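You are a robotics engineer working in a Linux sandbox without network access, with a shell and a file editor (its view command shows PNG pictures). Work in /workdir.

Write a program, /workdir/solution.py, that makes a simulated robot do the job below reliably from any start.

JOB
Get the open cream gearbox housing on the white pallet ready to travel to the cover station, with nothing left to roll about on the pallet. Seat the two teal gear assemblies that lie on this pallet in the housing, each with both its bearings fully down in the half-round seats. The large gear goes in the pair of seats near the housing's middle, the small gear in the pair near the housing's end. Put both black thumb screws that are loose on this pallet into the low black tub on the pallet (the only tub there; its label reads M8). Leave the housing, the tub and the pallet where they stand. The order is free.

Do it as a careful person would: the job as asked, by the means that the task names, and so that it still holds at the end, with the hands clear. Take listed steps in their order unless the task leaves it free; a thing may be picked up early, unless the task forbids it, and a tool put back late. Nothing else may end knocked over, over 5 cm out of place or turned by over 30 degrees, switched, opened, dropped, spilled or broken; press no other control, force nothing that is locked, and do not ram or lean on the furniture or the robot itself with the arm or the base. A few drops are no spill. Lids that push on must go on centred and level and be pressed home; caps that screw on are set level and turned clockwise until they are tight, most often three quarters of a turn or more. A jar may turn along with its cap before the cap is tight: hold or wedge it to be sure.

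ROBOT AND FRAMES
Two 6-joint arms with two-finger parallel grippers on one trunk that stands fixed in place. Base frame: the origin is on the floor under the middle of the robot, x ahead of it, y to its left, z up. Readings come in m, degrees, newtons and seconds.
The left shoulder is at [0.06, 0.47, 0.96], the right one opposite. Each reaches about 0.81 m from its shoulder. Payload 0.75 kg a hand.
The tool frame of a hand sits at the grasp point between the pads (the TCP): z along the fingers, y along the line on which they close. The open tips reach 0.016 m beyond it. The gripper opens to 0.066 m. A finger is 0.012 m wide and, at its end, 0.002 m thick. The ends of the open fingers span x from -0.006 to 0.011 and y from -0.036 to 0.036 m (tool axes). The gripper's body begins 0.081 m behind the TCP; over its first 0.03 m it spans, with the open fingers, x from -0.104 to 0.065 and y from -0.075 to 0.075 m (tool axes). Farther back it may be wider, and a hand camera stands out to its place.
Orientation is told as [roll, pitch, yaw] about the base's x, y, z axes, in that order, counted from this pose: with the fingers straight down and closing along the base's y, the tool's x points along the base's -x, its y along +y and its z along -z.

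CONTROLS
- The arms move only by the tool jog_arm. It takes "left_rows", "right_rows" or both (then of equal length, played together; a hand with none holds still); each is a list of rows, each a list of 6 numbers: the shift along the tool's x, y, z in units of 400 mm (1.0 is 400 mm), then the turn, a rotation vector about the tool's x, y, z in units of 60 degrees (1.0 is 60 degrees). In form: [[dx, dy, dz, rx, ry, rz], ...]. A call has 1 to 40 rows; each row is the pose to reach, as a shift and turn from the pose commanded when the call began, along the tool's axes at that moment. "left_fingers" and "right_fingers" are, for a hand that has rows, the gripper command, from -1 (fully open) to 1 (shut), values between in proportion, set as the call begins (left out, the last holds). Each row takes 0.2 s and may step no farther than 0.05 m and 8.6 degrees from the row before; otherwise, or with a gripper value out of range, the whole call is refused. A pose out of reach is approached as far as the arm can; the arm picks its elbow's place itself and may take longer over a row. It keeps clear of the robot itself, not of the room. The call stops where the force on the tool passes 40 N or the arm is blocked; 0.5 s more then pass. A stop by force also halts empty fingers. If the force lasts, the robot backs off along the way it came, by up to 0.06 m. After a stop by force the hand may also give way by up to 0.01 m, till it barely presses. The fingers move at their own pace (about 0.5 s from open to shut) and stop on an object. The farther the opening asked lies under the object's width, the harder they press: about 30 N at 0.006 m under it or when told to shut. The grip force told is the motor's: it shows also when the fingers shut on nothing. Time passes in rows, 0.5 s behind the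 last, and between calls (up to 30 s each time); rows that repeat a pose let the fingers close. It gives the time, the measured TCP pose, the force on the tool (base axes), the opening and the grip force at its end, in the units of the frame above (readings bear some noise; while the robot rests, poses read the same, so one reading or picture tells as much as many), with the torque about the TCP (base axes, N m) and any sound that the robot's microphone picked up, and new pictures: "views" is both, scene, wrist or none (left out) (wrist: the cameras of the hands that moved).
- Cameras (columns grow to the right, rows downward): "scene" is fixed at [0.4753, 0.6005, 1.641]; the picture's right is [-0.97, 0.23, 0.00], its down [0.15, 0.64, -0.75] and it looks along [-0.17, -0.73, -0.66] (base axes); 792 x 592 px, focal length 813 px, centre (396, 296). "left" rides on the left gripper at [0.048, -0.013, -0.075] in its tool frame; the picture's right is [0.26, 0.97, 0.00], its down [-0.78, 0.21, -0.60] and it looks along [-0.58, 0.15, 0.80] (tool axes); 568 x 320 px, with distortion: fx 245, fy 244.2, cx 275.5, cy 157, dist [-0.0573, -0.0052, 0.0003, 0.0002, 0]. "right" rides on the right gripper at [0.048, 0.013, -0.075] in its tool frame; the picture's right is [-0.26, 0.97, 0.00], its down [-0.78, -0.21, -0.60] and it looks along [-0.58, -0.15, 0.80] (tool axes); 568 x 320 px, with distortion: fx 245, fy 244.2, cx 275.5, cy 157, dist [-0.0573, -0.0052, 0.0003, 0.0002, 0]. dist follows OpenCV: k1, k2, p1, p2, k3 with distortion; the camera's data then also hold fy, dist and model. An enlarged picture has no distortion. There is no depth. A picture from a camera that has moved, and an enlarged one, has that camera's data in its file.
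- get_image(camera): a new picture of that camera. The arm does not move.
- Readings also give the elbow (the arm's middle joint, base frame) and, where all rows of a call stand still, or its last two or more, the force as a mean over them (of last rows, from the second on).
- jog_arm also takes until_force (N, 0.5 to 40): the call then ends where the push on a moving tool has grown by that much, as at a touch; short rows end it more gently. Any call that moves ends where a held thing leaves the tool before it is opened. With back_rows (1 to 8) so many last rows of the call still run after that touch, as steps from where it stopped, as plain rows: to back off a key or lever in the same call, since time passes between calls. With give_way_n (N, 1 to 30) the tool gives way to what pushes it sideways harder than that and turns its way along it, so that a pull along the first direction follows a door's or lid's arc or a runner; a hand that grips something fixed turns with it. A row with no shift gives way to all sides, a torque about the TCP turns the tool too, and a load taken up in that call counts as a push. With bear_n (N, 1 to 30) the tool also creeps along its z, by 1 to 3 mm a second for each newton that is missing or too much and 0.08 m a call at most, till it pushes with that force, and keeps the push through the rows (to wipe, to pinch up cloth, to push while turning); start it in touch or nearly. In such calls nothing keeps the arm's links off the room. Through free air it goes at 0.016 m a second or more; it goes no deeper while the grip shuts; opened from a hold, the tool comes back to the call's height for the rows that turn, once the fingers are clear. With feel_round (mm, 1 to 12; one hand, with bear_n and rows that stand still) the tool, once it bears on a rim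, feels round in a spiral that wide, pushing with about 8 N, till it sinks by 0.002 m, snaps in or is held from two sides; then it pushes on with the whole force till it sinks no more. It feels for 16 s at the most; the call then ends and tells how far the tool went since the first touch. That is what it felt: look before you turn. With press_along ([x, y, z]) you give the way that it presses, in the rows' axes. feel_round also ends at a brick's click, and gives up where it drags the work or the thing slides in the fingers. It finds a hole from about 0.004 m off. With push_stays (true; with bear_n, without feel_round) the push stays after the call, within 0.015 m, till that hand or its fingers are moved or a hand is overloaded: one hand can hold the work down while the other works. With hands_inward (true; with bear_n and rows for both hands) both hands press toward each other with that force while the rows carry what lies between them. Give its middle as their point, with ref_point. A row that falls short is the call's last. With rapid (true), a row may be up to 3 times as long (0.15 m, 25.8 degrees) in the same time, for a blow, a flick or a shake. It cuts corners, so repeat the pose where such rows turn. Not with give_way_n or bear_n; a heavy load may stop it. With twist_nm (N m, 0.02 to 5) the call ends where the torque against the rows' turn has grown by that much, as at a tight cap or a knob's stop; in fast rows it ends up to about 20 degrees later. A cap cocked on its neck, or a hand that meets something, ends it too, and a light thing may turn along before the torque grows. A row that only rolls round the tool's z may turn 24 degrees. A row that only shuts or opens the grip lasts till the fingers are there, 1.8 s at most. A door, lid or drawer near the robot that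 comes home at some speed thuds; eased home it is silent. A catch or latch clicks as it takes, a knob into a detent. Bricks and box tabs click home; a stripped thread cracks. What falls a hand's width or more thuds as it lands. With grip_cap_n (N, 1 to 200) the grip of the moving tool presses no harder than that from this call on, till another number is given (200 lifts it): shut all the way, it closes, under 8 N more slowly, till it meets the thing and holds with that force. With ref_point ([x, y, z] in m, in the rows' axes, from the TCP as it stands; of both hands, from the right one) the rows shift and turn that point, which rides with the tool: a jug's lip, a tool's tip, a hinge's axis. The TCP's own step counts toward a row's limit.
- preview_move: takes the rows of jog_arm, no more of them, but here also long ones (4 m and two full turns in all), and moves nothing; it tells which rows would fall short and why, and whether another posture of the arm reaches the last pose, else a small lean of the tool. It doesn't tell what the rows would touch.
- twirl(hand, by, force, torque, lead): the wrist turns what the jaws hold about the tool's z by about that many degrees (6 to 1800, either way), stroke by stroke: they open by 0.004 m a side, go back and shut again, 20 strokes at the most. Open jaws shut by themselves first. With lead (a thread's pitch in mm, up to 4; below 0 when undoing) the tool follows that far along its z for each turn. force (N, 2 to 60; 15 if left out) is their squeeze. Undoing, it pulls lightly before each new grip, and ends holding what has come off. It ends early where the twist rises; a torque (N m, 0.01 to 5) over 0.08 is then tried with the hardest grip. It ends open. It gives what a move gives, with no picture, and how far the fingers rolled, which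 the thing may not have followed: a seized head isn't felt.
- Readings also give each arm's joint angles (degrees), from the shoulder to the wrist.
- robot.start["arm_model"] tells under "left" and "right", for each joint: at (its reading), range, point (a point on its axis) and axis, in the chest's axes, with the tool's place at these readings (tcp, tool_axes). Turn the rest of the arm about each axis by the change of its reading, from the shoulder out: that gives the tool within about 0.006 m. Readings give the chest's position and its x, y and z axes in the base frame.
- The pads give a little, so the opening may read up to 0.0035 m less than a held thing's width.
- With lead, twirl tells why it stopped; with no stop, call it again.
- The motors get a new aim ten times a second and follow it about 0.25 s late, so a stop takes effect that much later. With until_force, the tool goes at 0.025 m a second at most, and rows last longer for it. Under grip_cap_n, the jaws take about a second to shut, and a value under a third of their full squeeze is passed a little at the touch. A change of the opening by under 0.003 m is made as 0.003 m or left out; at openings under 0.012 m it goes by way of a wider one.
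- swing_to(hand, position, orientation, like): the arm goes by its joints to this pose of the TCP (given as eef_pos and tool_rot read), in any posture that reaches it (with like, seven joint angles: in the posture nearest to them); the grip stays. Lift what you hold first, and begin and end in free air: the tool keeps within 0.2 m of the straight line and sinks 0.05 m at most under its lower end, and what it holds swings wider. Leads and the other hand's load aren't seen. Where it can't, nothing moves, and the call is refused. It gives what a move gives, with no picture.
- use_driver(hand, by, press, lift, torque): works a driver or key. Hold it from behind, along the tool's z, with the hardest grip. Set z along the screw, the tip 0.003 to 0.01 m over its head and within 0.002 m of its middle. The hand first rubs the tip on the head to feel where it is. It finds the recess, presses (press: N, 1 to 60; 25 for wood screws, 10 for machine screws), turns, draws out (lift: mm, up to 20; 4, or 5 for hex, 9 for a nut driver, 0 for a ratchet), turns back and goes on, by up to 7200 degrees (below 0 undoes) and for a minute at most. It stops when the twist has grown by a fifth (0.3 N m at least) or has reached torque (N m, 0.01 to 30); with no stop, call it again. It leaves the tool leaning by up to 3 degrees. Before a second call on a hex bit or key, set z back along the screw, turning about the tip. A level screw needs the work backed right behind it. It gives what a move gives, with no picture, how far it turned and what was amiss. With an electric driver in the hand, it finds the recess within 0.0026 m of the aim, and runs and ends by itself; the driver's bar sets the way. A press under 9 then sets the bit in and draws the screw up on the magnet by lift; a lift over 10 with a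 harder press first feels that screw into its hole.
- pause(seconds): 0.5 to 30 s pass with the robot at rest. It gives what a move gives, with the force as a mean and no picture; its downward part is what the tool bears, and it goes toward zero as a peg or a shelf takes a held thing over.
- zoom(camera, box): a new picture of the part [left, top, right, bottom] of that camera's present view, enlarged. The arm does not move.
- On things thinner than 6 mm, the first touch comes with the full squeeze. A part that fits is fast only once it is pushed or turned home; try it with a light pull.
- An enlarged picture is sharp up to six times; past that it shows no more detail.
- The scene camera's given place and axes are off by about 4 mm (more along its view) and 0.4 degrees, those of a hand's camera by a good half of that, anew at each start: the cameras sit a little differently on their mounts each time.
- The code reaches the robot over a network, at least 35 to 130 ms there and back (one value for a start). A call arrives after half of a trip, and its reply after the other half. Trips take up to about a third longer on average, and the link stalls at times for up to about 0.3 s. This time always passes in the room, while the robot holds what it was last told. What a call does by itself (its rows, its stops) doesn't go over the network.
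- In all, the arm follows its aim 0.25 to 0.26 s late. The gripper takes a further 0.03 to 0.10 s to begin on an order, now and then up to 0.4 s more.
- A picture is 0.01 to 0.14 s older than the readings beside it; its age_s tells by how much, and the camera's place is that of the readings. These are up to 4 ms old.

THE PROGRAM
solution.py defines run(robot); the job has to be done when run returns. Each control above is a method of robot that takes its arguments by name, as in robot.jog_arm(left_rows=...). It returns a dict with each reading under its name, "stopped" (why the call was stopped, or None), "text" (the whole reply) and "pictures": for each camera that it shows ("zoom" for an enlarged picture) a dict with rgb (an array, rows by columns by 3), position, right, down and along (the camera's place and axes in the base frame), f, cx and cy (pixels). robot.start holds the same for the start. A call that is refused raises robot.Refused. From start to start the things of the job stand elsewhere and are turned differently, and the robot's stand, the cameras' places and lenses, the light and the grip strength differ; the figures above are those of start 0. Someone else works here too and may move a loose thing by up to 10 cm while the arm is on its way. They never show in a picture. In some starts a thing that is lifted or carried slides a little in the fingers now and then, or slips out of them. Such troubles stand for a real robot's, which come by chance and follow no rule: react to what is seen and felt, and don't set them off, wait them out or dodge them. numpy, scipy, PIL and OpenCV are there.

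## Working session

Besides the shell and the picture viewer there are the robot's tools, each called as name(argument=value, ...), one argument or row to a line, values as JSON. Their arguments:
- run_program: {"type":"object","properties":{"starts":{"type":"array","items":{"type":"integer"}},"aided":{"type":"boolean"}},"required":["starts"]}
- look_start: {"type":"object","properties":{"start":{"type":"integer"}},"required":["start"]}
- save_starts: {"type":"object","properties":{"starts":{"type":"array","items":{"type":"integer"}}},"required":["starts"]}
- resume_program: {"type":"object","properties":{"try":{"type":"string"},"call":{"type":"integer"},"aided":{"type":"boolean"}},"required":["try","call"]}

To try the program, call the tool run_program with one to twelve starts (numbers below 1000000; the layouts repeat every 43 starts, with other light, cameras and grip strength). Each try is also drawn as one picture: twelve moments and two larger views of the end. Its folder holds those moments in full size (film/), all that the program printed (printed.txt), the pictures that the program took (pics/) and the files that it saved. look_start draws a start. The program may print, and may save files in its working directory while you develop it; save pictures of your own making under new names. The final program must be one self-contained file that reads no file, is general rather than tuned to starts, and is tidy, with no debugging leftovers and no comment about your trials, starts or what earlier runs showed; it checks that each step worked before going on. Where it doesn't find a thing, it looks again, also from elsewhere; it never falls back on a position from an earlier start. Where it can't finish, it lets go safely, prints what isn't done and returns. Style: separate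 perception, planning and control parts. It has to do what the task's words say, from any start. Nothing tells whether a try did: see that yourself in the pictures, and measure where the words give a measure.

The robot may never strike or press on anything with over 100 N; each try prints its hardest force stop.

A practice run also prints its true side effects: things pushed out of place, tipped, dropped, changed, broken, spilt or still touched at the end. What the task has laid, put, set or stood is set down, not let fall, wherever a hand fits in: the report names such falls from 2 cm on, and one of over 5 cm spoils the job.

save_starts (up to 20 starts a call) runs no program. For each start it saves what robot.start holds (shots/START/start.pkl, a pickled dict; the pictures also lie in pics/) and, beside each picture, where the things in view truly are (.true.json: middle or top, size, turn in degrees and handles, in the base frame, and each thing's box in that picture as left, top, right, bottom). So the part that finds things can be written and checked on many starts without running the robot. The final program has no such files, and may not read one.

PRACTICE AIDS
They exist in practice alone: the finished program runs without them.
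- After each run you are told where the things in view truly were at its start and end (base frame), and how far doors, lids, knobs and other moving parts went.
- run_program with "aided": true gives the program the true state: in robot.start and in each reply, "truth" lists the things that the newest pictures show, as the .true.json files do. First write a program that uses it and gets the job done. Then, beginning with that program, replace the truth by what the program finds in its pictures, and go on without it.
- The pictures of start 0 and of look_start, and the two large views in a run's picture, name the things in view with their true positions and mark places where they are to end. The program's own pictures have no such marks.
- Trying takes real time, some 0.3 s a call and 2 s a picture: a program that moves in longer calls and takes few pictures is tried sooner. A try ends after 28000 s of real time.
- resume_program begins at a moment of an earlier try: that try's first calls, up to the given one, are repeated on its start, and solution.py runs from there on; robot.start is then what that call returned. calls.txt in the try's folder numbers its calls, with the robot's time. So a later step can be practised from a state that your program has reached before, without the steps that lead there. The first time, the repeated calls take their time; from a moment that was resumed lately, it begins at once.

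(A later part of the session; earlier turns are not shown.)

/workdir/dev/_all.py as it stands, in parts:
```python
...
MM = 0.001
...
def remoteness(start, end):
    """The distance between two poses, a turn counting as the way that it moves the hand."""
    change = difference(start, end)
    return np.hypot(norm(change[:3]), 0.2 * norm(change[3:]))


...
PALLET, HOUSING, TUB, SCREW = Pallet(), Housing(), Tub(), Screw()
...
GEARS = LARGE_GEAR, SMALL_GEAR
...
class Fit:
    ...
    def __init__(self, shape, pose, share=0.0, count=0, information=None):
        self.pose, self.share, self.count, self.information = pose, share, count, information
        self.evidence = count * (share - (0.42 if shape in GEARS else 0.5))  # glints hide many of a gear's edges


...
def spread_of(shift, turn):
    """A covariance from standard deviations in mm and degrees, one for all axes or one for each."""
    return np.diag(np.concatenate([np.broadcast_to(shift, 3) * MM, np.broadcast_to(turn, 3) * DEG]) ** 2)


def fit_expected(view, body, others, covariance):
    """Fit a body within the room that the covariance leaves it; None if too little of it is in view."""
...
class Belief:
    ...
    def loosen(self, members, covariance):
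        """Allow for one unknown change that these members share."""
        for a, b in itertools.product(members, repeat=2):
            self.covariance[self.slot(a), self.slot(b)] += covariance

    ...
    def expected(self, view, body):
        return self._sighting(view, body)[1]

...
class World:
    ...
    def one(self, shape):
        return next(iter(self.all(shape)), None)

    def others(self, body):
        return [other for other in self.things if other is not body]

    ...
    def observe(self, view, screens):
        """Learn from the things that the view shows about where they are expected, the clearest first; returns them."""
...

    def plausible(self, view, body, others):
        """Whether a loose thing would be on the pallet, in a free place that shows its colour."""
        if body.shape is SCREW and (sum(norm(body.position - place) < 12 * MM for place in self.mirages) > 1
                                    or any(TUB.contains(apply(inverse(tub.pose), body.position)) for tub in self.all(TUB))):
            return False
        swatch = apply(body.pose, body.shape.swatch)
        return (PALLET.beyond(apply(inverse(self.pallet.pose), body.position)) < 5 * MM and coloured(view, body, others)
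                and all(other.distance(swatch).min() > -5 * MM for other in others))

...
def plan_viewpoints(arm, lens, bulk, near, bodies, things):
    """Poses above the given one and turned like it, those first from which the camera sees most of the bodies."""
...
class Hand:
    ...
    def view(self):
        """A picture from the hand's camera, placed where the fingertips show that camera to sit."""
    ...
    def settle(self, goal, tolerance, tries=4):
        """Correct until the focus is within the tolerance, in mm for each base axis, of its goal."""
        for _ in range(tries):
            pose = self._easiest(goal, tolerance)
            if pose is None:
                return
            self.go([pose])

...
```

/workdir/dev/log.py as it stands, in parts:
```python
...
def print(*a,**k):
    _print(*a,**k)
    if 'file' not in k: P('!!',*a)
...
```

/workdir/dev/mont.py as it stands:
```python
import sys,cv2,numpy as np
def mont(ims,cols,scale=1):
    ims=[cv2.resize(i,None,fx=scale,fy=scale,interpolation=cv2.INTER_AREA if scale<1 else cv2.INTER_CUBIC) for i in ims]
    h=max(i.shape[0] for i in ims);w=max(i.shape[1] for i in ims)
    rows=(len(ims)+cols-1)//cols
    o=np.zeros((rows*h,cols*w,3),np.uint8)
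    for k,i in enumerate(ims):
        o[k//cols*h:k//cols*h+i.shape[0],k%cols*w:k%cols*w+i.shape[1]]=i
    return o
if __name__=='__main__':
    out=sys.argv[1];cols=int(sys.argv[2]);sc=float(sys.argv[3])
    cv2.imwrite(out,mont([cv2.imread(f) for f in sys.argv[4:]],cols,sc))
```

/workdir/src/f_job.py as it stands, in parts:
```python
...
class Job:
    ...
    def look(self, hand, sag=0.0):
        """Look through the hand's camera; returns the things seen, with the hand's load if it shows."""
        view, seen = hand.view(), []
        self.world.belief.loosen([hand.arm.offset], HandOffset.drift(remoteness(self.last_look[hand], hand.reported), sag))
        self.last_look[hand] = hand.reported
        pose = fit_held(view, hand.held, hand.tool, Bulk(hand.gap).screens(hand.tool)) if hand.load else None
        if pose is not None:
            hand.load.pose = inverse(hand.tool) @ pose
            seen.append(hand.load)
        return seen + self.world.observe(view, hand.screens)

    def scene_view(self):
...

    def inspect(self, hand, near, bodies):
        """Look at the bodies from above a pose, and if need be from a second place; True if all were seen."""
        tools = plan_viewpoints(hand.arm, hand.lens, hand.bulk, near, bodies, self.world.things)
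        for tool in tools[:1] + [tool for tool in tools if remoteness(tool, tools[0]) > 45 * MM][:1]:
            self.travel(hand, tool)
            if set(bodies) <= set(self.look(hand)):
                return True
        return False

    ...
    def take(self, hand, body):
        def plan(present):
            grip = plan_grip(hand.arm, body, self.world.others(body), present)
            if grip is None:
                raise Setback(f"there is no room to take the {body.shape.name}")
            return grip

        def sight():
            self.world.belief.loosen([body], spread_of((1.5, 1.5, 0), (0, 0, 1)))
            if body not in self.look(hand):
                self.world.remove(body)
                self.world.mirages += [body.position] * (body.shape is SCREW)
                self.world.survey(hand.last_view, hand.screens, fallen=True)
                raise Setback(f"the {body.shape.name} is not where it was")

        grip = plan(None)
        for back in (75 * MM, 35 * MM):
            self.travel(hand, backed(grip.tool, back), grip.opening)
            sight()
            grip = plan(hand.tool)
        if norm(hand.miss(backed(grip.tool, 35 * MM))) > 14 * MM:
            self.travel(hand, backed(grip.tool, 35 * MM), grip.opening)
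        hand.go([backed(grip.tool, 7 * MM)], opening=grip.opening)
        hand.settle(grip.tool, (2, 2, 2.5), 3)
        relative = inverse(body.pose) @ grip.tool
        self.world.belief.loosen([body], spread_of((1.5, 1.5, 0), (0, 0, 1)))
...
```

View /tmp/m.jpg

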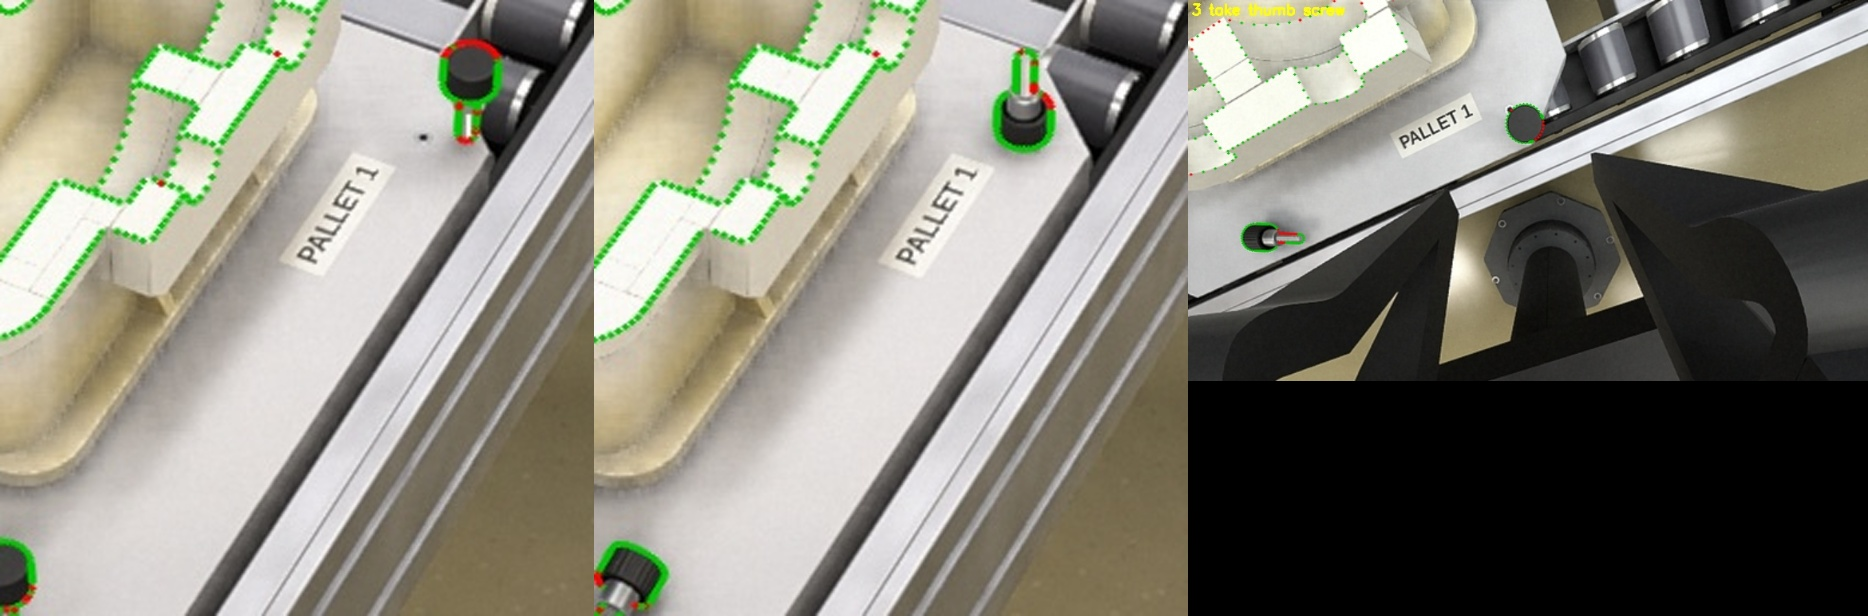

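```bash
cd /workdir && sed -n '/look 47/,/scene 55/p' runs/022_start2/log.txt | grep -v confirm | cut -c1-170; for k in 4 7 12; do echo "=========== $k"; grep -v "confirm\|  mv" runs/022_start$k/log.txt | cut -c1-170 | awk 'NR>7' | head -52; done
```

```text
look 47 t588 *thumb 0.85/47 [-0.2 -0.8  0.3]  off [ 8.9 10.3 -1.8  2.1 -0.   0.5]  0.1s
  mv  4 miss [ 1.3  1.5 -1. ] 0.4deg |F| 8 sp84 gap 16.2
look 48 t590 *thumb 0.91/50 [-0.1  0.1 -0.4] | small 0.81/56 [ 0.1 -0.6 -0. ]  off [ 9.1 11.  -1.7  2.1 -0.1  0.6]  0.1s
== put thumb screw left t590
  rest 1.0 [ -0.9   1.4   0.  101.4] [416.4 141.8 929. ] sp92 [ 17.4 -22.3  24.4  32.3 -25.3  28.8]
  mv  8 miss [0.6 2.7 3.4] 0.5deg |F|19 sp34 gap 16.2
look 49 t593 *thumb 0.76/44 [-0.5 -0.1  0.5] | housi 0.87/61 [-0.1 -1.9  0.4] | small 0.83/63 [-0.5 -0.8 -0.3]  off [11.  12.5 -1.3  2.  -0.3  1.3]  0.2s
== set_down thumb screw left t593
  rest 1.2 [-1.4  1.4  0.  97.4] [416.3 141.4 928.9] sp92 [-19.5 -22.9 123.8 -17.6 -23.9 123.4]
  mv  7 miss [ 2.  -1.9  1.6] 0.5deg |F|14 sp75 gap 16.2
look 50 t597 *thumb 0.91/50 [ 0.5 -0.  -0.5]  off [10.5 13.1 -1.4  2.1 -0.2  0.8]  0.1s
  rest 1.1 [ -1.    1.4   0.  101.4] [416.3 141.4 928.9] sp91 [ 3.7 -2.3 41.2  2.2 -1.4 41.4]
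  mv  3 miss [-0.   1.1 -0.3] 0.5deg |F| 6 sp80 gap 16.2
  settled [-0.2  1.1 -0.2] (0.8, 2, 3)
  mv 21 miss [ 1.1  0.3 -0.3] 0.2deg |F|12 sp90 gap 16.2
look 51 t603 *thumb 0.93/51 [-0.1 -0.3  0.1]  off [10.3 12.9 -1.4  2.  -0.2  0.6]  0.1s
  bearings thumb [ 0.8  1.  10.4  0.6  1.1 10.2] True
  mv  2 miss [-0.   0.7 -0.9] 0.2deg |F| 8 sp96 gap 16.2
  settled [-0.8  1.3 -0.6] (2, 2, 2.5)
look 52 t605 *thumb 0.89/49 [-0.1 -0.4  0.7]  off [10.2 12.9 -1.4  2.  -0.2  0.5]  0.1s
  bearings thumb [ 0.1  1.1  0.8 -0.2  1.2  0.2] True
  mv  2 miss [ 1.  -0.2  1.8] 0.3deg |F|10 sp88 gap 30.3
  mv  6 miss [ 1.7  2.5 -0.3] 0.6deg |F| 3 sp76 gap 30.3
look 53 t611 small 0.86/25 [-0.3 -0.7 -0. ] | thumb 0.91/83 [-0.5  0.2 -3.6]  off [10.6 13.  -0.8  2.  -0.2  0.8]  0.1s
  mv  6 miss [-0.7  0.3 -0.4] 0.5deg |F|17 sp34 gap 66.0
look 54 t613 housi 0.86/50 [ 0.1 -0.4  0.7] | small 0.83/77 [ 0.8  1.1 -0.3] | thumb 0.95/86 [-0.5 -0.2 -0.4]  off [10.8 12.8 -0.6  2.1 -0.2  1.3]  0.2s
  mv 25 miss [-0.7 -0.2 -2.1] 0.8deg |F| 6 sp191 gap 66.0
scene 55 t621 housi 0.97/532 [-0.4  0.2 -0. ] | tub 0.79/150 [-0.4  0.6  0.1] | large 0.77/252 [ 0.6 -0.4 -0.1] | small 0.82/294 [ 0.2 -1.  -0.1] | -thumb 0.12/10 [ 6.3  
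=========== 4
look 1 t39 thumb 1.00/54 [ 9.2 -1.9  1.8] | thumb 0.83/45 [-1.9  0.3 -2.7]  off [-6.9  0.1 -0.6 -1.4  2.4  2.1]  0.2s
look 2 t69 housi 1.00/52 [ 3.4 -8.7 -9.9] | thumb 1.00/34 [ 0.3 -0.2 -1.3]  off [-1.3  7.4  4.3  0.9 -2.2 -0.2]  0.3s
#### toppled
find thumb screw  False 0.53/44 0.52/43 0.48/21  0.8s
find thumb screw fallen True 0.82/71 0.88/58 0.67/61 [312.2  40.9 929. ] 3.5s
find thumb screw  False 0.53/44 0.52/43 0.51/35  0.8s
find thumb screw fallen False 0.83/72 0.67/61 0.64/54  3.6s
scene 3 t87 housi 0.96/548 [-0.1 -0.  -0.4] | tub 0.89/186 [-0.1 -0.3  1.2] | large 0.79/267 [-0. -0.  0.] | small 0.91/218 [-0.   0.2 -0.2] missing ['thumb screw']
look 4 t87   off [ 3.9 -5.9  0.6 -1.7 -1.5  1.1]  0.1s
look 5 t87   off [ 0.5 -2.9  1.9 -2.1  0.1 -1.4]  0.1s
look 6 t106 -housi 0.62/63 [-0.4 -1.1  0.4] | tub 0.98/116 [ 0.6  1.9 -4.8] | large 0.76/197 [ 0.7  0.1 -1. ] | small 0.83/267 [-4.6 -1.   0.2] | thumb 0.93/79 [-1.2 -1.1
find thumb screw  False 0.74/31 0.79/11 0.67/16  0.7s
find thumb screw fallen False 0.65/36 0.56/37 0.52/31  2.5s
look 7 t126 housi 0.95/370 [-4.4 -0.6  1.9] | tub 0.85/102 [-0.3  2.4 -2.6] | large 0.92/23 [-0.3  0.7  0. ] | thumb 0.88/74 [ 0.3  0.1 -0.1]  off [ 3.2  5.4 -0.5 -0.3 -3
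find thumb screw  False 0.63/37 0.53/35 0.52/35  0.7s
find thumb screw fallen False 0.71/62 0.63/52 0.55/46  3.0s
look 8 t148 housi 0.85/334 [-1.1  0.9  1.2] | tub 0.99/73 [ 0.2  1.2 -1.2] | large 0.87/52 [ 0.1 -0.3  0.1] | small 0.79/249 [0.4 0.2 0.1]  off [ 1.3 -4.6 -0.7 -2.7  0.7 
find thumb screw  False 0.77/24 0.00/0 0.00/0  0.7s
find thumb screw fallen False 0.74/62 0.78/46 0.67/50  3.1s
look 9 t170 housi 0.92/432 [0.2 1.5 2.1] | tub 0.95/128 [-0.4 -0.1 -1.6] | large 0.71/116 [ 0.4 -0.1  0.6] | small 0.90/71 [-0.1  0.1  0.3]  off [ 3.1  3.8 -0.9 -1.7 -3.1
find thumb screw  False 0.74/17 0.52/43 0.60/6  0.7s
find thumb screw fallen False 0.72/64 0.71/60 0.66/57  2.4s
look 10 t191 housi 0.97/169 [-1.  -0.1  0.7] | tub 0.96/49 [ 0.1  0.7 -0.8] | large 0.71/165 [0.1 0.1 0.2] | small 0.76/241 [ 0.3 -0.7 -0.7] | thumb 0.83/75 [ 0.3 -0.1 -0
find thumb screw  False 0.65/35 0.60/35 0.52/17  0.7s
find thumb screw fallen True 0.77/65 0.72/23 0.00/0 [517.2 172.4 928.9] 2.8s
== take thumb screw right t215
look 11 t228 housi 0.86/42 [0.3 0.3 1. ] | thumb 0.80/66 [ 1.6 -0.  -0.8]  off [-4.9  8.9  4.8  1.5 -2.2  0.5]  0.2s
look 12 t231 -housi 0.59/20 [ 0.1 -0.   0.4] | thumb 0.85/77 [ 0.2  0.2 -0.4]  off [-5.6  9.4  5.   1.5 -2.1  0.7]  0.2s
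  settled [-0.6  0.7  1.5] (2, 2, 2.5)
look 13 t235 thumb 0.86/78 [0.2 1.9 0. ]  off [-6.   9.6  4.7  1.5 -2.1  0.9]  0.2s
  settled [-1.5  0.3  1.3] (2.5, 2.5, 3)
look 14 t236 -*thumb 0.59/42 [ 3.5 -1.5  1.2]  off [-6.   9.6  4.7  1.5 -2.1  0.9]  0.1s
look 15 t238 -*thumb 0.52/40 [ 4.  -1.7  1.2] | housi 0.84/38 [-0.   1.3  0.6]  off [-5.4  8.   4.7  1.7 -2.2  0.8]  0.2s
== put thumb screw right t238
  rest 2.2 [  27.5  -12.1    0.  -151.1] [565.2 -75.7 941.9] sp32 
look 16 t257 -*thumb 0.67/44 [ 5.7 -0.5 -1.1] | -housi 0.40/29 [-1.7  0.7  2.5] | tub 1.00/134 [ 0.   1.6 -3.7]  off [ 1.6  1.9  1.7 -1.6 -1.3 -1.9]  0.3s
  rest 2.1 [  27.5  -12.1    0.  -151.1] [565.1 -75.3 941.7] sp34 
look 17 t261 -*thumb 0.61/38 [ 5.6 -0.4 -1.2] | tub 0.90/100 [0.3 0.  0.3]  off [ 1.   2.2  1.5 -1.6 -1.3 -1.7]  0.2s
  rest 2.2 [  27.5  -12.1    0.  -151.1] [565.1 -75.3 941.7] sp34 
find thumb screw  False 0.86/55 0.55/17 0.51/35  0.7s
find thumb screw fallen False 0.88/77 0.84/69 0.65/55  3.5s
scene 18 t280 housi 0.97/553 [ 0.3  2.4 -0.6] | tub 0.90/187 [-0.1  0.3  1.1] | large 0.80/271 [-0.1 -3.9 -0.4] | small 0.88/213 [0.  2.  0.1] | -thumb 0.14/12 [ 0.7 -0.4
== take thumb screw left t280
look 19 t306 large 0.84/128 [ 1.2 -0.1  0.9] | small 0.77/131 [-0.5  0.1 -0.5] | -thumb 0.18/16 [ 0.7  4.7 -0.9]  off [ 0.4 -2.5 -0.7 -2.9  0.6  1.5]  0.4s
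find thumb screw  False 1.00/16 0.00/0 0.00/0  0.3s
find thumb screw fallen False 0.62/56 0.53/42 0.00/0  0.8s
!! Setback: the thumb screw is not where it was.
find thumb screw  False 0.86/55 0.00/0 0.49/31  0.8s
find thumb screw fallen False 0.83/73 0.81/65 0.62/52  3.7s
find thumb screw  False 0.86/55 0.00/0 0.49/31  0.7s
find thumb screw fallen False 0.83/73 0.81/65 0.62/52  3.6s
scene 20 t324 housi 0.96/550 [ 0.   0.3 -0.5] | tub 0.90/188 [ 0.  -0.1  0.8] | large 0.78/265 [-0.4 -0.8 -0.1] | small 0.93/222 [-0.   0.2 -0.1] missing ['thumb screw']
=========== 7
look 1 t15   off [0. 0. 0. 0. 0. 0.]  0.1s
look 2 t15   off [0. 0. 0. 0. 0. 0.]  0.1s
look 3 t37 housi 0.93/464 [ 3.2 -4.5 -6.5] | tub 0.94/79 [0.4 0.9 1.3] | -large 0.56/50 [ 0.  -0.5 -0.6] | small 0.91/109 [-0.5  0.2  0.1] | thumb 0.72/63 [-0.9 -0.6 -0.3
find thumb screw  True 0.86/55 0.51/44 0.00/0 [ 302.3 -105.2  948.4] 0.8s
look 4 t60 thumb 1.00/34 [-2.3  7.9 -3.7]  off [ 1.6 -5.9  3.4 -1.5 -0.6 -0.5]  0.1s
look 5 t89 housi 1.00/37 [-0.7  0.5  0.9] | thumb 1.00/54 [ 1.9 -1.5 -2.5]  off [-4.2  3.   0.5  2.5  2.2 -1.5]  0.3s
#### toppled
find thumb screw  False 0.57/50 0.62/10 0.52/45  0.7s
find thumb screw fallen True 0.77/67 0.74/64 0.85/17 [314.8  81.4 928.9] 3.6s
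find thumb screw  False 0.56/49 0.73/8 0.52/45  0.8s
find thumb screw fallen False 0.85/17 0.57/48 0.61/22  3.3s
scene 6 t108 housi 0.96/527 [-0.  -0.1 -0. ] | tub 0.80/171 [-0.1 -0.6 -0.7] | large 0.85/299 [-0.   0.1  0.2] | small 0.78/255 [-0.2  0.  -0.1] missing ['thumb screw']
look 7 t108   off [ 4.   3.7  1.5  1.3 -1.3  0.1]  0.1s
look 8 t108   off [ 5.4  1.7  2.9  1.1 -2.3 -0.8]  0.1s
look 9 t127 housi 0.94/497 [-0.5 -0.1  0.4] | tub 0.88/110 [ 1.   1.5 -0.8] | large 0.58/58 [ 0.1 -0.5 -0.4] | small 0.89/116 [0.4 0.2 0.2] | thumb 0.91/41 [ 0. -0. -0.] 
find thumb screw  False 0.82/27 0.52/45 0.51/19  0.8s
find thumb screw fallen True 0.98/89 0.68/50 0.63/53 [ 309.1 -130.9  928.4] 2.9s
== take thumb screw right t127
look 10 t142 housi 0.79/44 [ 2.1 -0.9  0. ] | -thumb 0.59/52 [-1.4  0.2  0.5] | thumb 0.95/55 [2.6 3.8 0. ]  off [ 4.8 -1.2  6.5  1.5  0.7 -3.1]  0.4s
look 11 t145 housi 0.78/42 [-0.  -0.2 -0.1] | -thumb 0.58/51 [-1.3 -0.5 -1.2] | thumb 1.00/54 [-0.2 -0.6 -0.4]  off [ 5.3 -1.4  6.5  1.3  0.8 -3.1]  0.4s
  settled [-0.4 -0.6  1.5] (2, 2, 2.5)
look 12 t149 housi 0.93/37 [ 0.   0.1 -0.2] | thumb 0.88/22 [-0.6 -0.5 -1.3] | thumb 1.00/54 [ 0.2 -1.5  0.8]  off [ 6.3 -1.6  5.9  1.5  0.7 -3.2]  0.3s
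  settled [0.5 1.  0.7] (2.5, 2.5, 3)
look 13 t150 *thumb 1.00/33 [-0.   1.5 -0. ] | housi 0.92/36 [ 0.1  0.  -0. ]  off [ 6.3 -1.7  5.8  1.5  0.7 -3.2]  0.2s
look 14 t152 *thumb 1.00/33 [ 0.  -0.9  0.3] | housi 0.89/42 [ 0.  -0.  -0.1]  off [ 5.9 -1.4  6.2  1.7  0.6 -3.2]  0.2s
== put thumb screw right t152
  rest 2.3 [ 21.4 -10.9   0.   28.9] [ 559.4 -133.8  947.1] sp40 
look 15 t160 -*thumb 0.64/21 [ 0.  -0.2 -0. ] | housi 0.91/42 [-1.1 -0.8  0.1] | tub 0.91/108 [-1.   1.6  0.9] | small 0.93/26 [-0.1  0.2  1.4]  off [ 1.9 -0.7  5.5  2.8 
  rest 2.3 [ 21.4 -10.9   0.   28.9] [ 560.4 -134.   947.1] sp41 
look 16 t163 -*thumb 0.64/21 [ 0.  -0.2 -0.1] | tub 1.00/102 [-0.5 -0.8  0.1]  off [ 2.3 -0.5  5.5  2.8  0.4 -1.4]  0.2s
  rest 2.3 [ 21.4 -10.9   0.   28.9] [ 560.4 -134.   947.1] sp41 
find thumb screw  False 0.59/51 0.64/9 0.00/0  0.8s
find thumb screw fallen False 0.65/54 0.90/19 0.58/49  3.5s
scene 17 t181 housi 0.97/530 [0.4 0.4 0. ] | tub 0.81/172 [-0.6 -0.9 -0.5] | large 0.85/297 [-0.1 -0.2  0.1] | small 0.77/254 [-0.1 -0.3 -0.1] | thumb 0.78/68 [-0.  -0.1 
== take thumb screw right t181
look 18 t202 -thumb 0.47/42 [-1.  -0.8 -0.1]  off [-0.4  0.  -0.6  2.1  2.  -0.8]  0.1s
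find thumb screw  False 0.72/13 0.48/26 0.38/13  0.3s
find thumb screw fallen True 0.93/77 0.59/54 0.44/40 [315.4  79.1 928.4] 0.8s
!! Setback: the thumb screw is not where it was.
find thumb screw  False 0.56/49 0.53/10 0.51/42  0.7s
find thumb screw fallen False 0.69/57 0.89/16 0.61/51  3.1s
scene 19 t218 housi 0.97/531 [0.  0.1 0. ] | tub 0.80/171 [-0.1 -0.4 -0.5] | large 0.86/304 [ 0.1 -0.   0.1] | small 0.75/248 [-0.1 -0.  -0.1] | thumb 0.95/81 [ 0.4  0.2 
== take thumb screw right t218
look 20 t233 housi 0.83/49 [-1.3 -1.  -0.4] | thumb 0.92/84 [-1.4  0.2 -1. ]  off [ 3.4  0.1  5.1  2.5  1.7 -1.2]  0.2s
look 21 t236 thumb 0.90/82 [ 0.4 -0.2 -0.6]  off [ 3.8 -0.   5.4  2.5  1.8 -1.4]  0.1s
  settled [-0.8  0.9 -1. ] (2, 2, 2.5)
look 22 t239 thumb 0.88/80 [-0.1 -0.6 -0.3]  off [ 4.1 -0.   5.6  2.4  1.8 -1.5]  0.1s
  settled [-1.   2.3 -0.5] (2.5, 2.5, 3)
look 23 t241 *thumb 0.81/48 [-1.4 -1.   0.8]  off [ 4.1 -0.   5.6  2.4  1.8 -1.5]  0.1s
look 24 t243 *thumb 0.92/54 [-0.  -0.1 -0.7] | small 0.90/79 [-0.6 -0.1 -0. ]  off [ 4.1  0.3  5.6  2.5  1.8 -1.4]  0.2s
== put thumb screw right t243
  rest 1.7 [  29.3   -6.4    0.  -136.5] [ 560.9 -122.2  941.9] sp46 
=========== 12
look 1 t31 thumb 1.00/54 [ 8.7  5.7 -7. ]  off [-6.1 -4.7  7.  -1.6  0.6 -0.3]  0.2s
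look 2 t51 small 0.84/97 [ 3.7 -5.9  6.7] | thumb 1.00/34 [-0.9 -1.3 -0.1]  off [-3.2  0.1 -0.5  0.9 -1.8 -3.1]  0.3s
#### toppled
find thumb screw  False 0.56/49 0.57/27 0.62/15  0.8s
find thumb screw fallen True 0.75/63 0.62/49 0.52/44 [296.   49.8 928.8] 3.5s
find thumb screw  False 0.61/45 0.57/27 0.62/15  0.7s
find thumb screw fallen False 0.56/23 0.56/25 0.51/21  3.6s
scene 3 t65 housi 0.96/521 [ 0.1  0.1 -0.3] | tub 0.95/190 [-0.3 -0.5  0.6] | large 0.65/233 [-0.   0.1 -0. ] | small 0.79/193 [-0.   0.2 -0.3] missing ['thumb screw']
look 4 t65   off [-3.5  3.4 -0.6  1.7  0.8 -2.4]  0.1s
look 5 t65   off [0. 0. 0. 0. 0. 0.]  0.1s
look 6 t84 housi 0.64/119 [-1.2  0.3  1.4] | tub 0.98/151 [1.  0.4 3. ] | large 0.78/197 [ 1.  -0.7  0.1] | small 0.81/241 [ 0.8 -1.8  1.4]  off [-2.7 -2.6  0.4  2.5 -1.3
find thumb screw  False 0.00/0 0.00/0 0.00/0  0.8s
find thumb screw fallen False 0.57/50 0.53/44 0.54/22  3.7s
look 7 t94 housi 0.88/451 [-0.   1.4  1.9] | -tub 0.53/41 [-0.  -0.2 -0.7] | large 0.58/134 [-0.1  0.3 -0.3] | small 0.72/128 [ 0.3 -0.2 -0. ] | thumb 0.89/56 [-1.4 -0.1 
find thumb screw  False 0.00/0 0.00/0 0.50/14  0.7s
find thumb screw fallen True 0.74/62 0.68/57 0.60/52 [388.1 156.8 928.5] 2.4s
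== take thumb screw left t94
look 8 t115 small 0.76/144 [ 0.8 -2.3  1.1] | thumb 0.76/69 [ 0.1  0.3 -0.4]  off [-4.3  0.3 -6.7  2.6 -1.4 -2.4]  0.2s
look 9 t147 small 0.81/75 [ 0.2  0.  -0.5] | thumb 0.80/67 [ 0.8 -0.  -0.3]  off [-3.4 -8.1  3.   1.9 -2.1 -3.1]  0.2s
  settled [ 0.2 -0.2 -0.4] (2, 2, 2.5)
look 10 t150 small 0.89/32 [ 0.3 -0.   0.3] | thumb 0.88/73 [ 0.4 -0.4 -0.4]  off [-4.6 -8.7  2.4  1.9 -1.9 -3.3]  0.2s
  settled [-0.2 -0.1  0.4] (2.5, 2.5, 3)
look 11 t152 *thumb 0.75/39 [-1.4  0.3  1. ] | small 0.89/41 [ 0.  0. -0.]  off [-4.5 -8.6  2.4  1.9 -1.9 -3.3]  0.2s
look 12 t154 -*thumb 0.70/37 [-0.1  0.5  1.2] | small 0.81/73 [-0.  -0.1  0.2]  off [-4.2 -7.8  2.5  1.9 -2.1 -3.1]  0.2s
== put thumb screw left t154
  rest 6.9 [-40.5 -25.8   0.  164.1] [594.3  -8.1 965.2] sp22 
look 13 t176 *thumb 0.84/42 [-0.  -0.4 -1.2] | housi 1.00/33 [ 0.1 -0.4  0.2] | tub 0.79/96 [-0.2  2.   2.3]  off [-8.3 -7.  -6.5  2.3 -2.5 -1.6]  0.2s
  rest 6.4 [-40.5 -25.8   0.  164.4] [582.3  -3.1 965.3] sp32 
look 14 t179 *thumb 0.78/39 [ 0.1 -0.2 -0.5] | tub 0.76/73 [ 0.   0.4 -0. ]  off [-9.  -7.5 -6.3  2.3 -2.6 -1.7]  0.2s
  rest 6.3 [-40.5 -25.8   0.  164.4] [582.2  -3.1 965.3] sp32 
find thumb screw  False 0.58/43 0.62/16 0.53/39  0.7s
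find thumb screw fallen False 0.94/16 0.67/32 0.57/34  3.2s
scene 15 t198 housi 0.97/524 [ 0.   0.  -0.2] | tub 0.95/190 [-0.4 -0.3  0.3] | large 0.61/220 [-0.2 -0.1  0. ] | small 0.78/190 [ 0.1  0.4 -0.1] | thumb 0.79/66 [ 0.5 -0
== take thumb screw right t198
look 16 t216 housi 0.90/121 [-1.1 -4.2  0.1] | small 0.79/132 [ 4.5  3.2 -1.8] | thumb 0.74/62 [-0.2  0.6 -0.4]  off [-2.4 -0.   2.5 -0.6 -0.3  0.2]  0.7s
look 17 t220 housi 0.77/30 [-0.3  0.1  0.6] | small 0.74/134 [0.8 0.2 0.3] | thumb 0.82/69 [ 1.3  1.2 -0.9]  off [-3.   0.3  2.5 -0.6 -0.3  0.3]  0.4s
  settled [ 0.3 -0.2  1.2] (2, 2, 2.5)
look 18 t223 small 0.79/143 [0.7 0.7 0.4] | thumb 0.97/83 [0.7 1.5 0.2]  off [-3.3  0.4  1.9 -0.6 -0.3  0.4]  0.3s
  settled [ 0.6 -1.5  0.3] (2.5, 2.5, 3)
look 19 t224 *thumb 0.89/50 [-0.  -0.9  0.9] | small 0.76/131 [0.  0.7 0. ]  off [-3.1  0.1  1.9 -0.6 -0.3  0.4]  0.2s
look 20 t226 *thumb 0.93/50 [ 0.1  0.2 -0. ] | small 0.76/135 [-0.4  0.8  0.2]  off [-2.7 -0.3  1.8 -0.6 -0.4  0.3]  0.2s
== put thumb screw right t226
  rest 5.6 [ 35.5 -22.4   0.   15.6] [564.4 -10.9 959.8] sp34 
look 21 t234 *thumb 0.90/53 [-1.4 -1.6  0.5] | housi 1.00/56 [ 0.6 -0.1  0. ] | tub 0.86/118 [ 1.2 -1.5 -0.8] | large 0.80/184 [-1.5  3.9  3.1] | small 0.74/85 [-1.  -0.9
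  rest 5.8 [ 35.5 -22.4   0.   15.6] [565.2 -10.5 959.6] sp32 
look 22 t239 *thumb 0.83/49 [ 0.   0.1 -0.1] | tub 0.82/94 [ 0.9 -1.1  0.8] | large 0.84/133 [0.4 0.6 0. ] | small 0.91/104 [-0.1 -0.1 -0.6]  off [-3.  -0.1 -1.3 -1.3  0.
  rest 5.8 [ 35.5 -22.4   0.   15.6] [565.4 -10.5 959.7] sp32 
find thumb screw  False 0.58/42 0.57/23 0.53/20  0.7s
find thumb screw fallen False 0.66/35 0.58/36 0.00/0  3.3s
scene 23 t258 housi 0.96/521 [-0.1  2.6 -0.2] | tub 0.95/190 [-0.3  0.   0.3] | large 0.63/227 [-0.4  2.5  0.2] | small 0.80/194 [ 0.3 -0.2 -0.1] missing []
!! Both gears are seated, and both screws are in the tub.
end t258 calls 66 cpu 75
```

```bash
cd /workdir/dev; R=../runs/022_start; python mont.py /tmp/m.jpg 3 0.75 ${R}4/v03.jpg ${R}4/v10.jpg ${R}4/v11.jpg ${R}4/v13.jpg ${R}4/v15.jpg ${R}4/v18.jpg ${R}7/v06.jpg ${R}7/v18.jpg ${R}12/v06.jpg ${R}12/v08.jpg ${R}12/v16.jpg ${R}2/v55.jpg
```

```text
(no output)
```

View /tmp/m.jpg

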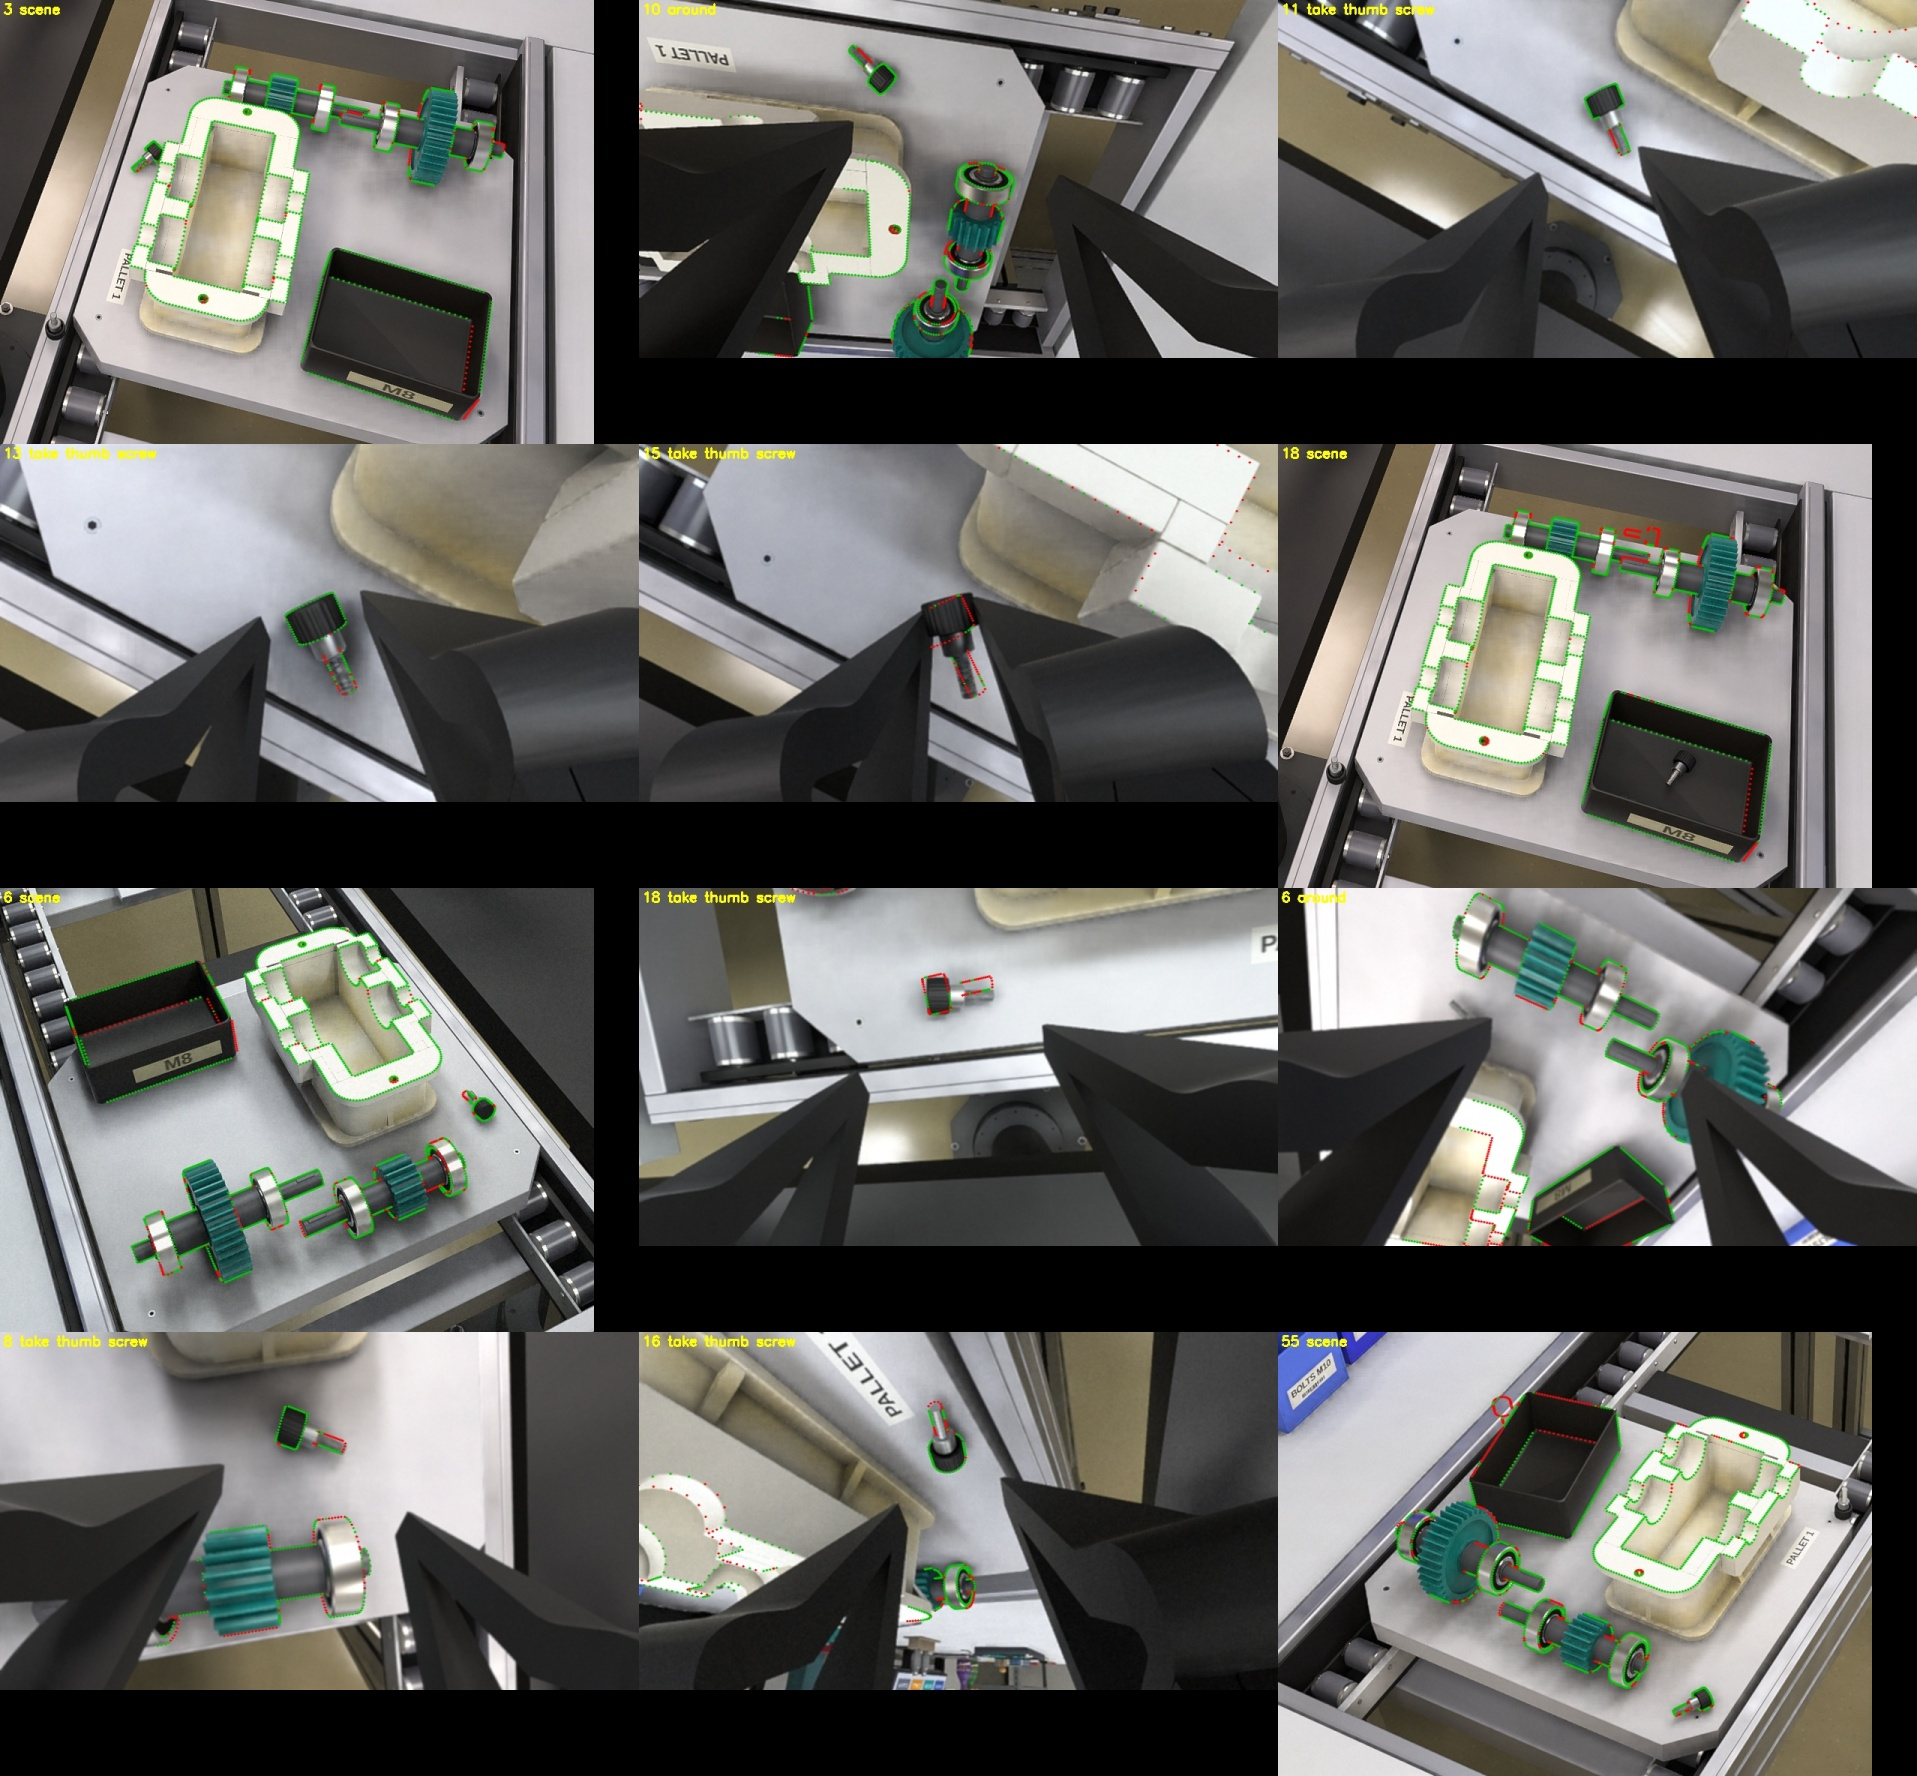

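```bash
cd /workdir && python - <<'E'
import re,glob,numpy as np,collections
S=collections.defaultdict(list)
for f in sorted(glob.glob('runs/01[4-9]_*/log.txt')+glob.glob('runs/02*/log.txt')):
    if '022_start2' in f: continue
    for l in open(f):
        if l.startswith('look'):
            for m in re.finditer(r'(-?)(\**)(housi|tub|large|small|thumb) (\d\.\d\d)/(\d+)',l):
                S[m[2][:1]+m[3]].append((float(m[4]),int(m[5]),m[1]==''))
for k,v in sorted(S.items()):
    v=np.array(v); n=v[:,1]/np.maximum(v[:,0],.01)
    for lo,hi in((25,60),(60,120),(120,2000)):
        w=v[(n>=lo)&(n<hi)]
        if len(w): print(k,lo,hi,len(w),np.percentile(w[:,0],[0,2,5,10,25,50]).round(2))
E
```

```text
*large 60 120 2 [0.81 0.81 0.81 0.81 0.82 0.82]
*large 120 2000 137 [0.58 0.65 0.68 0.71 0.75 0.79]
*small 120 2000 76 [0.55 0.66 0.74 0.74 0.79 0.83]
*thumb 25 60 70 [0.39 0.63 0.64 0.69 0.75 0.83]
*thumb 60 120 10 [0.52 0.53 0.55 0.58 0.6  0.76]
housi 25 60 73 [0.04 0.25 0.6  0.74 0.86 0.94]
housi 60 120 88 [0.31 0.46 0.63 0.74 0.87 0.93]
housi 120 2000 281 [0.64 0.8  0.83 0.86 0.9  0.94]
large 25 60 39 [0.39 0.46 0.55 0.65 0.72 0.85]
large 60 120 30 [0.45 0.49 0.52 0.54 0.59 0.73]
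large 120 2000 177 [0.27 0.54 0.6  0.63 0.69 0.75]
small 25 60 60 [0.02 0.12 0.32 0.44 0.57 0.73]
small 60 120 69 [0.36 0.43 0.49 0.6  0.69 0.76]
small 120 2000 197 [0.51 0.54 0.59 0.62 0.69 0.76]
thumb 25 60 70 [0.66 0.66 0.69 0.74 0.83 0.95]
thumb 60 120 77 [0.03 0.28 0.49 0.6  0.8  0.88]
tub 25 60 135 [0.03 0.14 0.31 0.61 0.82 0.96]
tub 60 120 130 [0.06 0.13 0.4  0.61 0.78 0.91]
tub 120 2000 98 [0.09 0.13 0.15 0.16 0.35 0.83]
```

```bash
cd /workdir && grep -ho "\-\?tub 0\.[0-7][0-9]/[0-9]*" runs/02[01]_*/log.txt runs/022_start{4,7,12}/log.txt | tr '\n' ' '; cat > /tmp/e.py <<'E'
import sys; sys.path.insert(0,'/workdir/dev'); from ed import *
sub(C,'''        self.evidence = count * (share - (0.42 if shape in GEARS else 0.5))  # glints hide many of a gear's edges
''','''        doubtful = 0.42 if shape in GEARS else 0.6 if shape in (HOUSING, TUB) else 0.5  # glints hide many of a gear's edges
        self.evidence = count * (share - doubtful)
''')
sub(C,'''    def plausible(self, view, body, others):''','''    def regain(self, view, screens):
        """If the view shows the housing clearly, but not where expected, doubt the camera's offset and the pallet's place."""
        def fit():
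            return fit_expected(view, housing, screens + self.others(housing), self.belief.expected(view, housing))

        housing, covariance = self.one(HOUSING), self.belief.covariance.copy()
        near = housing and fit()
        if near and near.share < 0.55:
            self.belief.loosen([view.offset], view.offset.PRIOR)
            self.belief.loosen(self.things, spread_of((0, 10, 0), 0))
            far = fit()
            if far.share > 0.75 and far.count > 45:
                self.mirages = []
            else:
                self.belief.covariance = covariance

    def plausible(self, view, body, others):''')
sub(F,'''        return seen + self.world.observe(view, hand.screens)
''','''        self.world.regain(view, hand.screens)
        return seen + self.world.observe(view, hand.screens)
''')
sub(F,'''        def sight():
            self.world.belief.loosen([body], spread_of((1.5, 1.5, 0), (0, 0, 1)))
            if body not in self.look(hand):
''','''        def in_view():
            self.world.belief.loosen([body], spread_of((1.5, 1.5, 0), (0, 0, 10 if body.shape is SCREW else 1)))
            return body in self.look(hand)

        def sight():
            if not in_view():
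''')
sub(F,'''        grip = plan(None)
        for back in''','''        grip = plan(None)
        self.inspect(hand, grip.tool, [self.world.one(HOUSING)], tries=1)
        for back in''')
sub(F,'''        self.world.belief.loosen([body], spread_of((1.5, 1.5, 0), (0, 0, 1)))
        self.look(hand)
        hand.settle(body.pose @ relative''','''        in_view()
        hand.settle(body.pose @ relative''')
sub(F,'''    def inspect(self, hand, near, bodies):
        """Look at the bodies from above a pose, and if need be from a second place; True if all were seen."""
        tools = plan_viewpoints(hand.arm, hand.lens, hand.bulk, near, bodies, self.world.things)
        for tool in tools[:1] + [tool for tool in tools if remoteness(tool, tools[0]) > 45 * MM][:1]:
''','''    def inspect(self, hand, near, bodies, tries=2):
        """Look at the bodies from above a pose, and if need be from another place; True if all were seen."""
        tools = plan_viewpoints(hand.arm, hand.lens, hand.bulk, near, bodies, self.world.things)
        for tool in tools[:1] + [tool for tool in tools if remoteness(tool, tools[0]) > 45 * MM][:tries - 1]:
''')
E
python /tmp/e.py; grep -n "lens" src/*.py
```

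```text
tub 0.73/37 tub 0.67/106 tub 0.78/109 tub 0.78/99 tub 0.73/147 tub 0.79/143 tub 0.70/140 tub 0.72/145 tub 0.78/51 tub 0.72/145 -tub 0.53/41 tub 0.79/96 tub 0.76/73 src/d_planning.py:141:def sights(arm, lens, bulk, tools, targets, things):
src/d_planning.py:147:            seen[index] = in_sight(lens.at(tool @ lens.pose), targets, bulk.screens(tool) + things)
src/d_planning.py:151:def plan_viewpoints(arm, lens, bulk, near, bodies, things):
src/d_planning.py:157:    seen = sights(arm, lens, bulk, tools, np.vstack(targets), things)
src/d_planning.py:163:def plan_vantage(arm, lens, middle, spots, weights, things):
src/d_planning.py:168:    worth = (sights(arm, lens, Bulk(FULL_GAP), tools, spots, things) * nearness) @ weights
src/e_control.py:79:        self.lens = None  # the camera of that view, its pose being in the tool frame
src/e_control.py:111:        self.lens = view.at(shifted(self.mount, np.median(self.mount_shifts or [np.zeros(3)], axis=0)))
src/e_control.py:112:        self.last_view = view.mount(self.arm.offset, self.reported, self.lens.pose)
src/f_job.py:75:            (tool, _), hand = max(((plan_vantage(hand.arm, hand.lens, middle, spots, weights, world.things), hand) for hand in self.hands),
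src/f_job.py:87:        tools = plan_viewpoints(hand.arm, hand.lens, hand.bulk, near, bodies, self.world.things)
```

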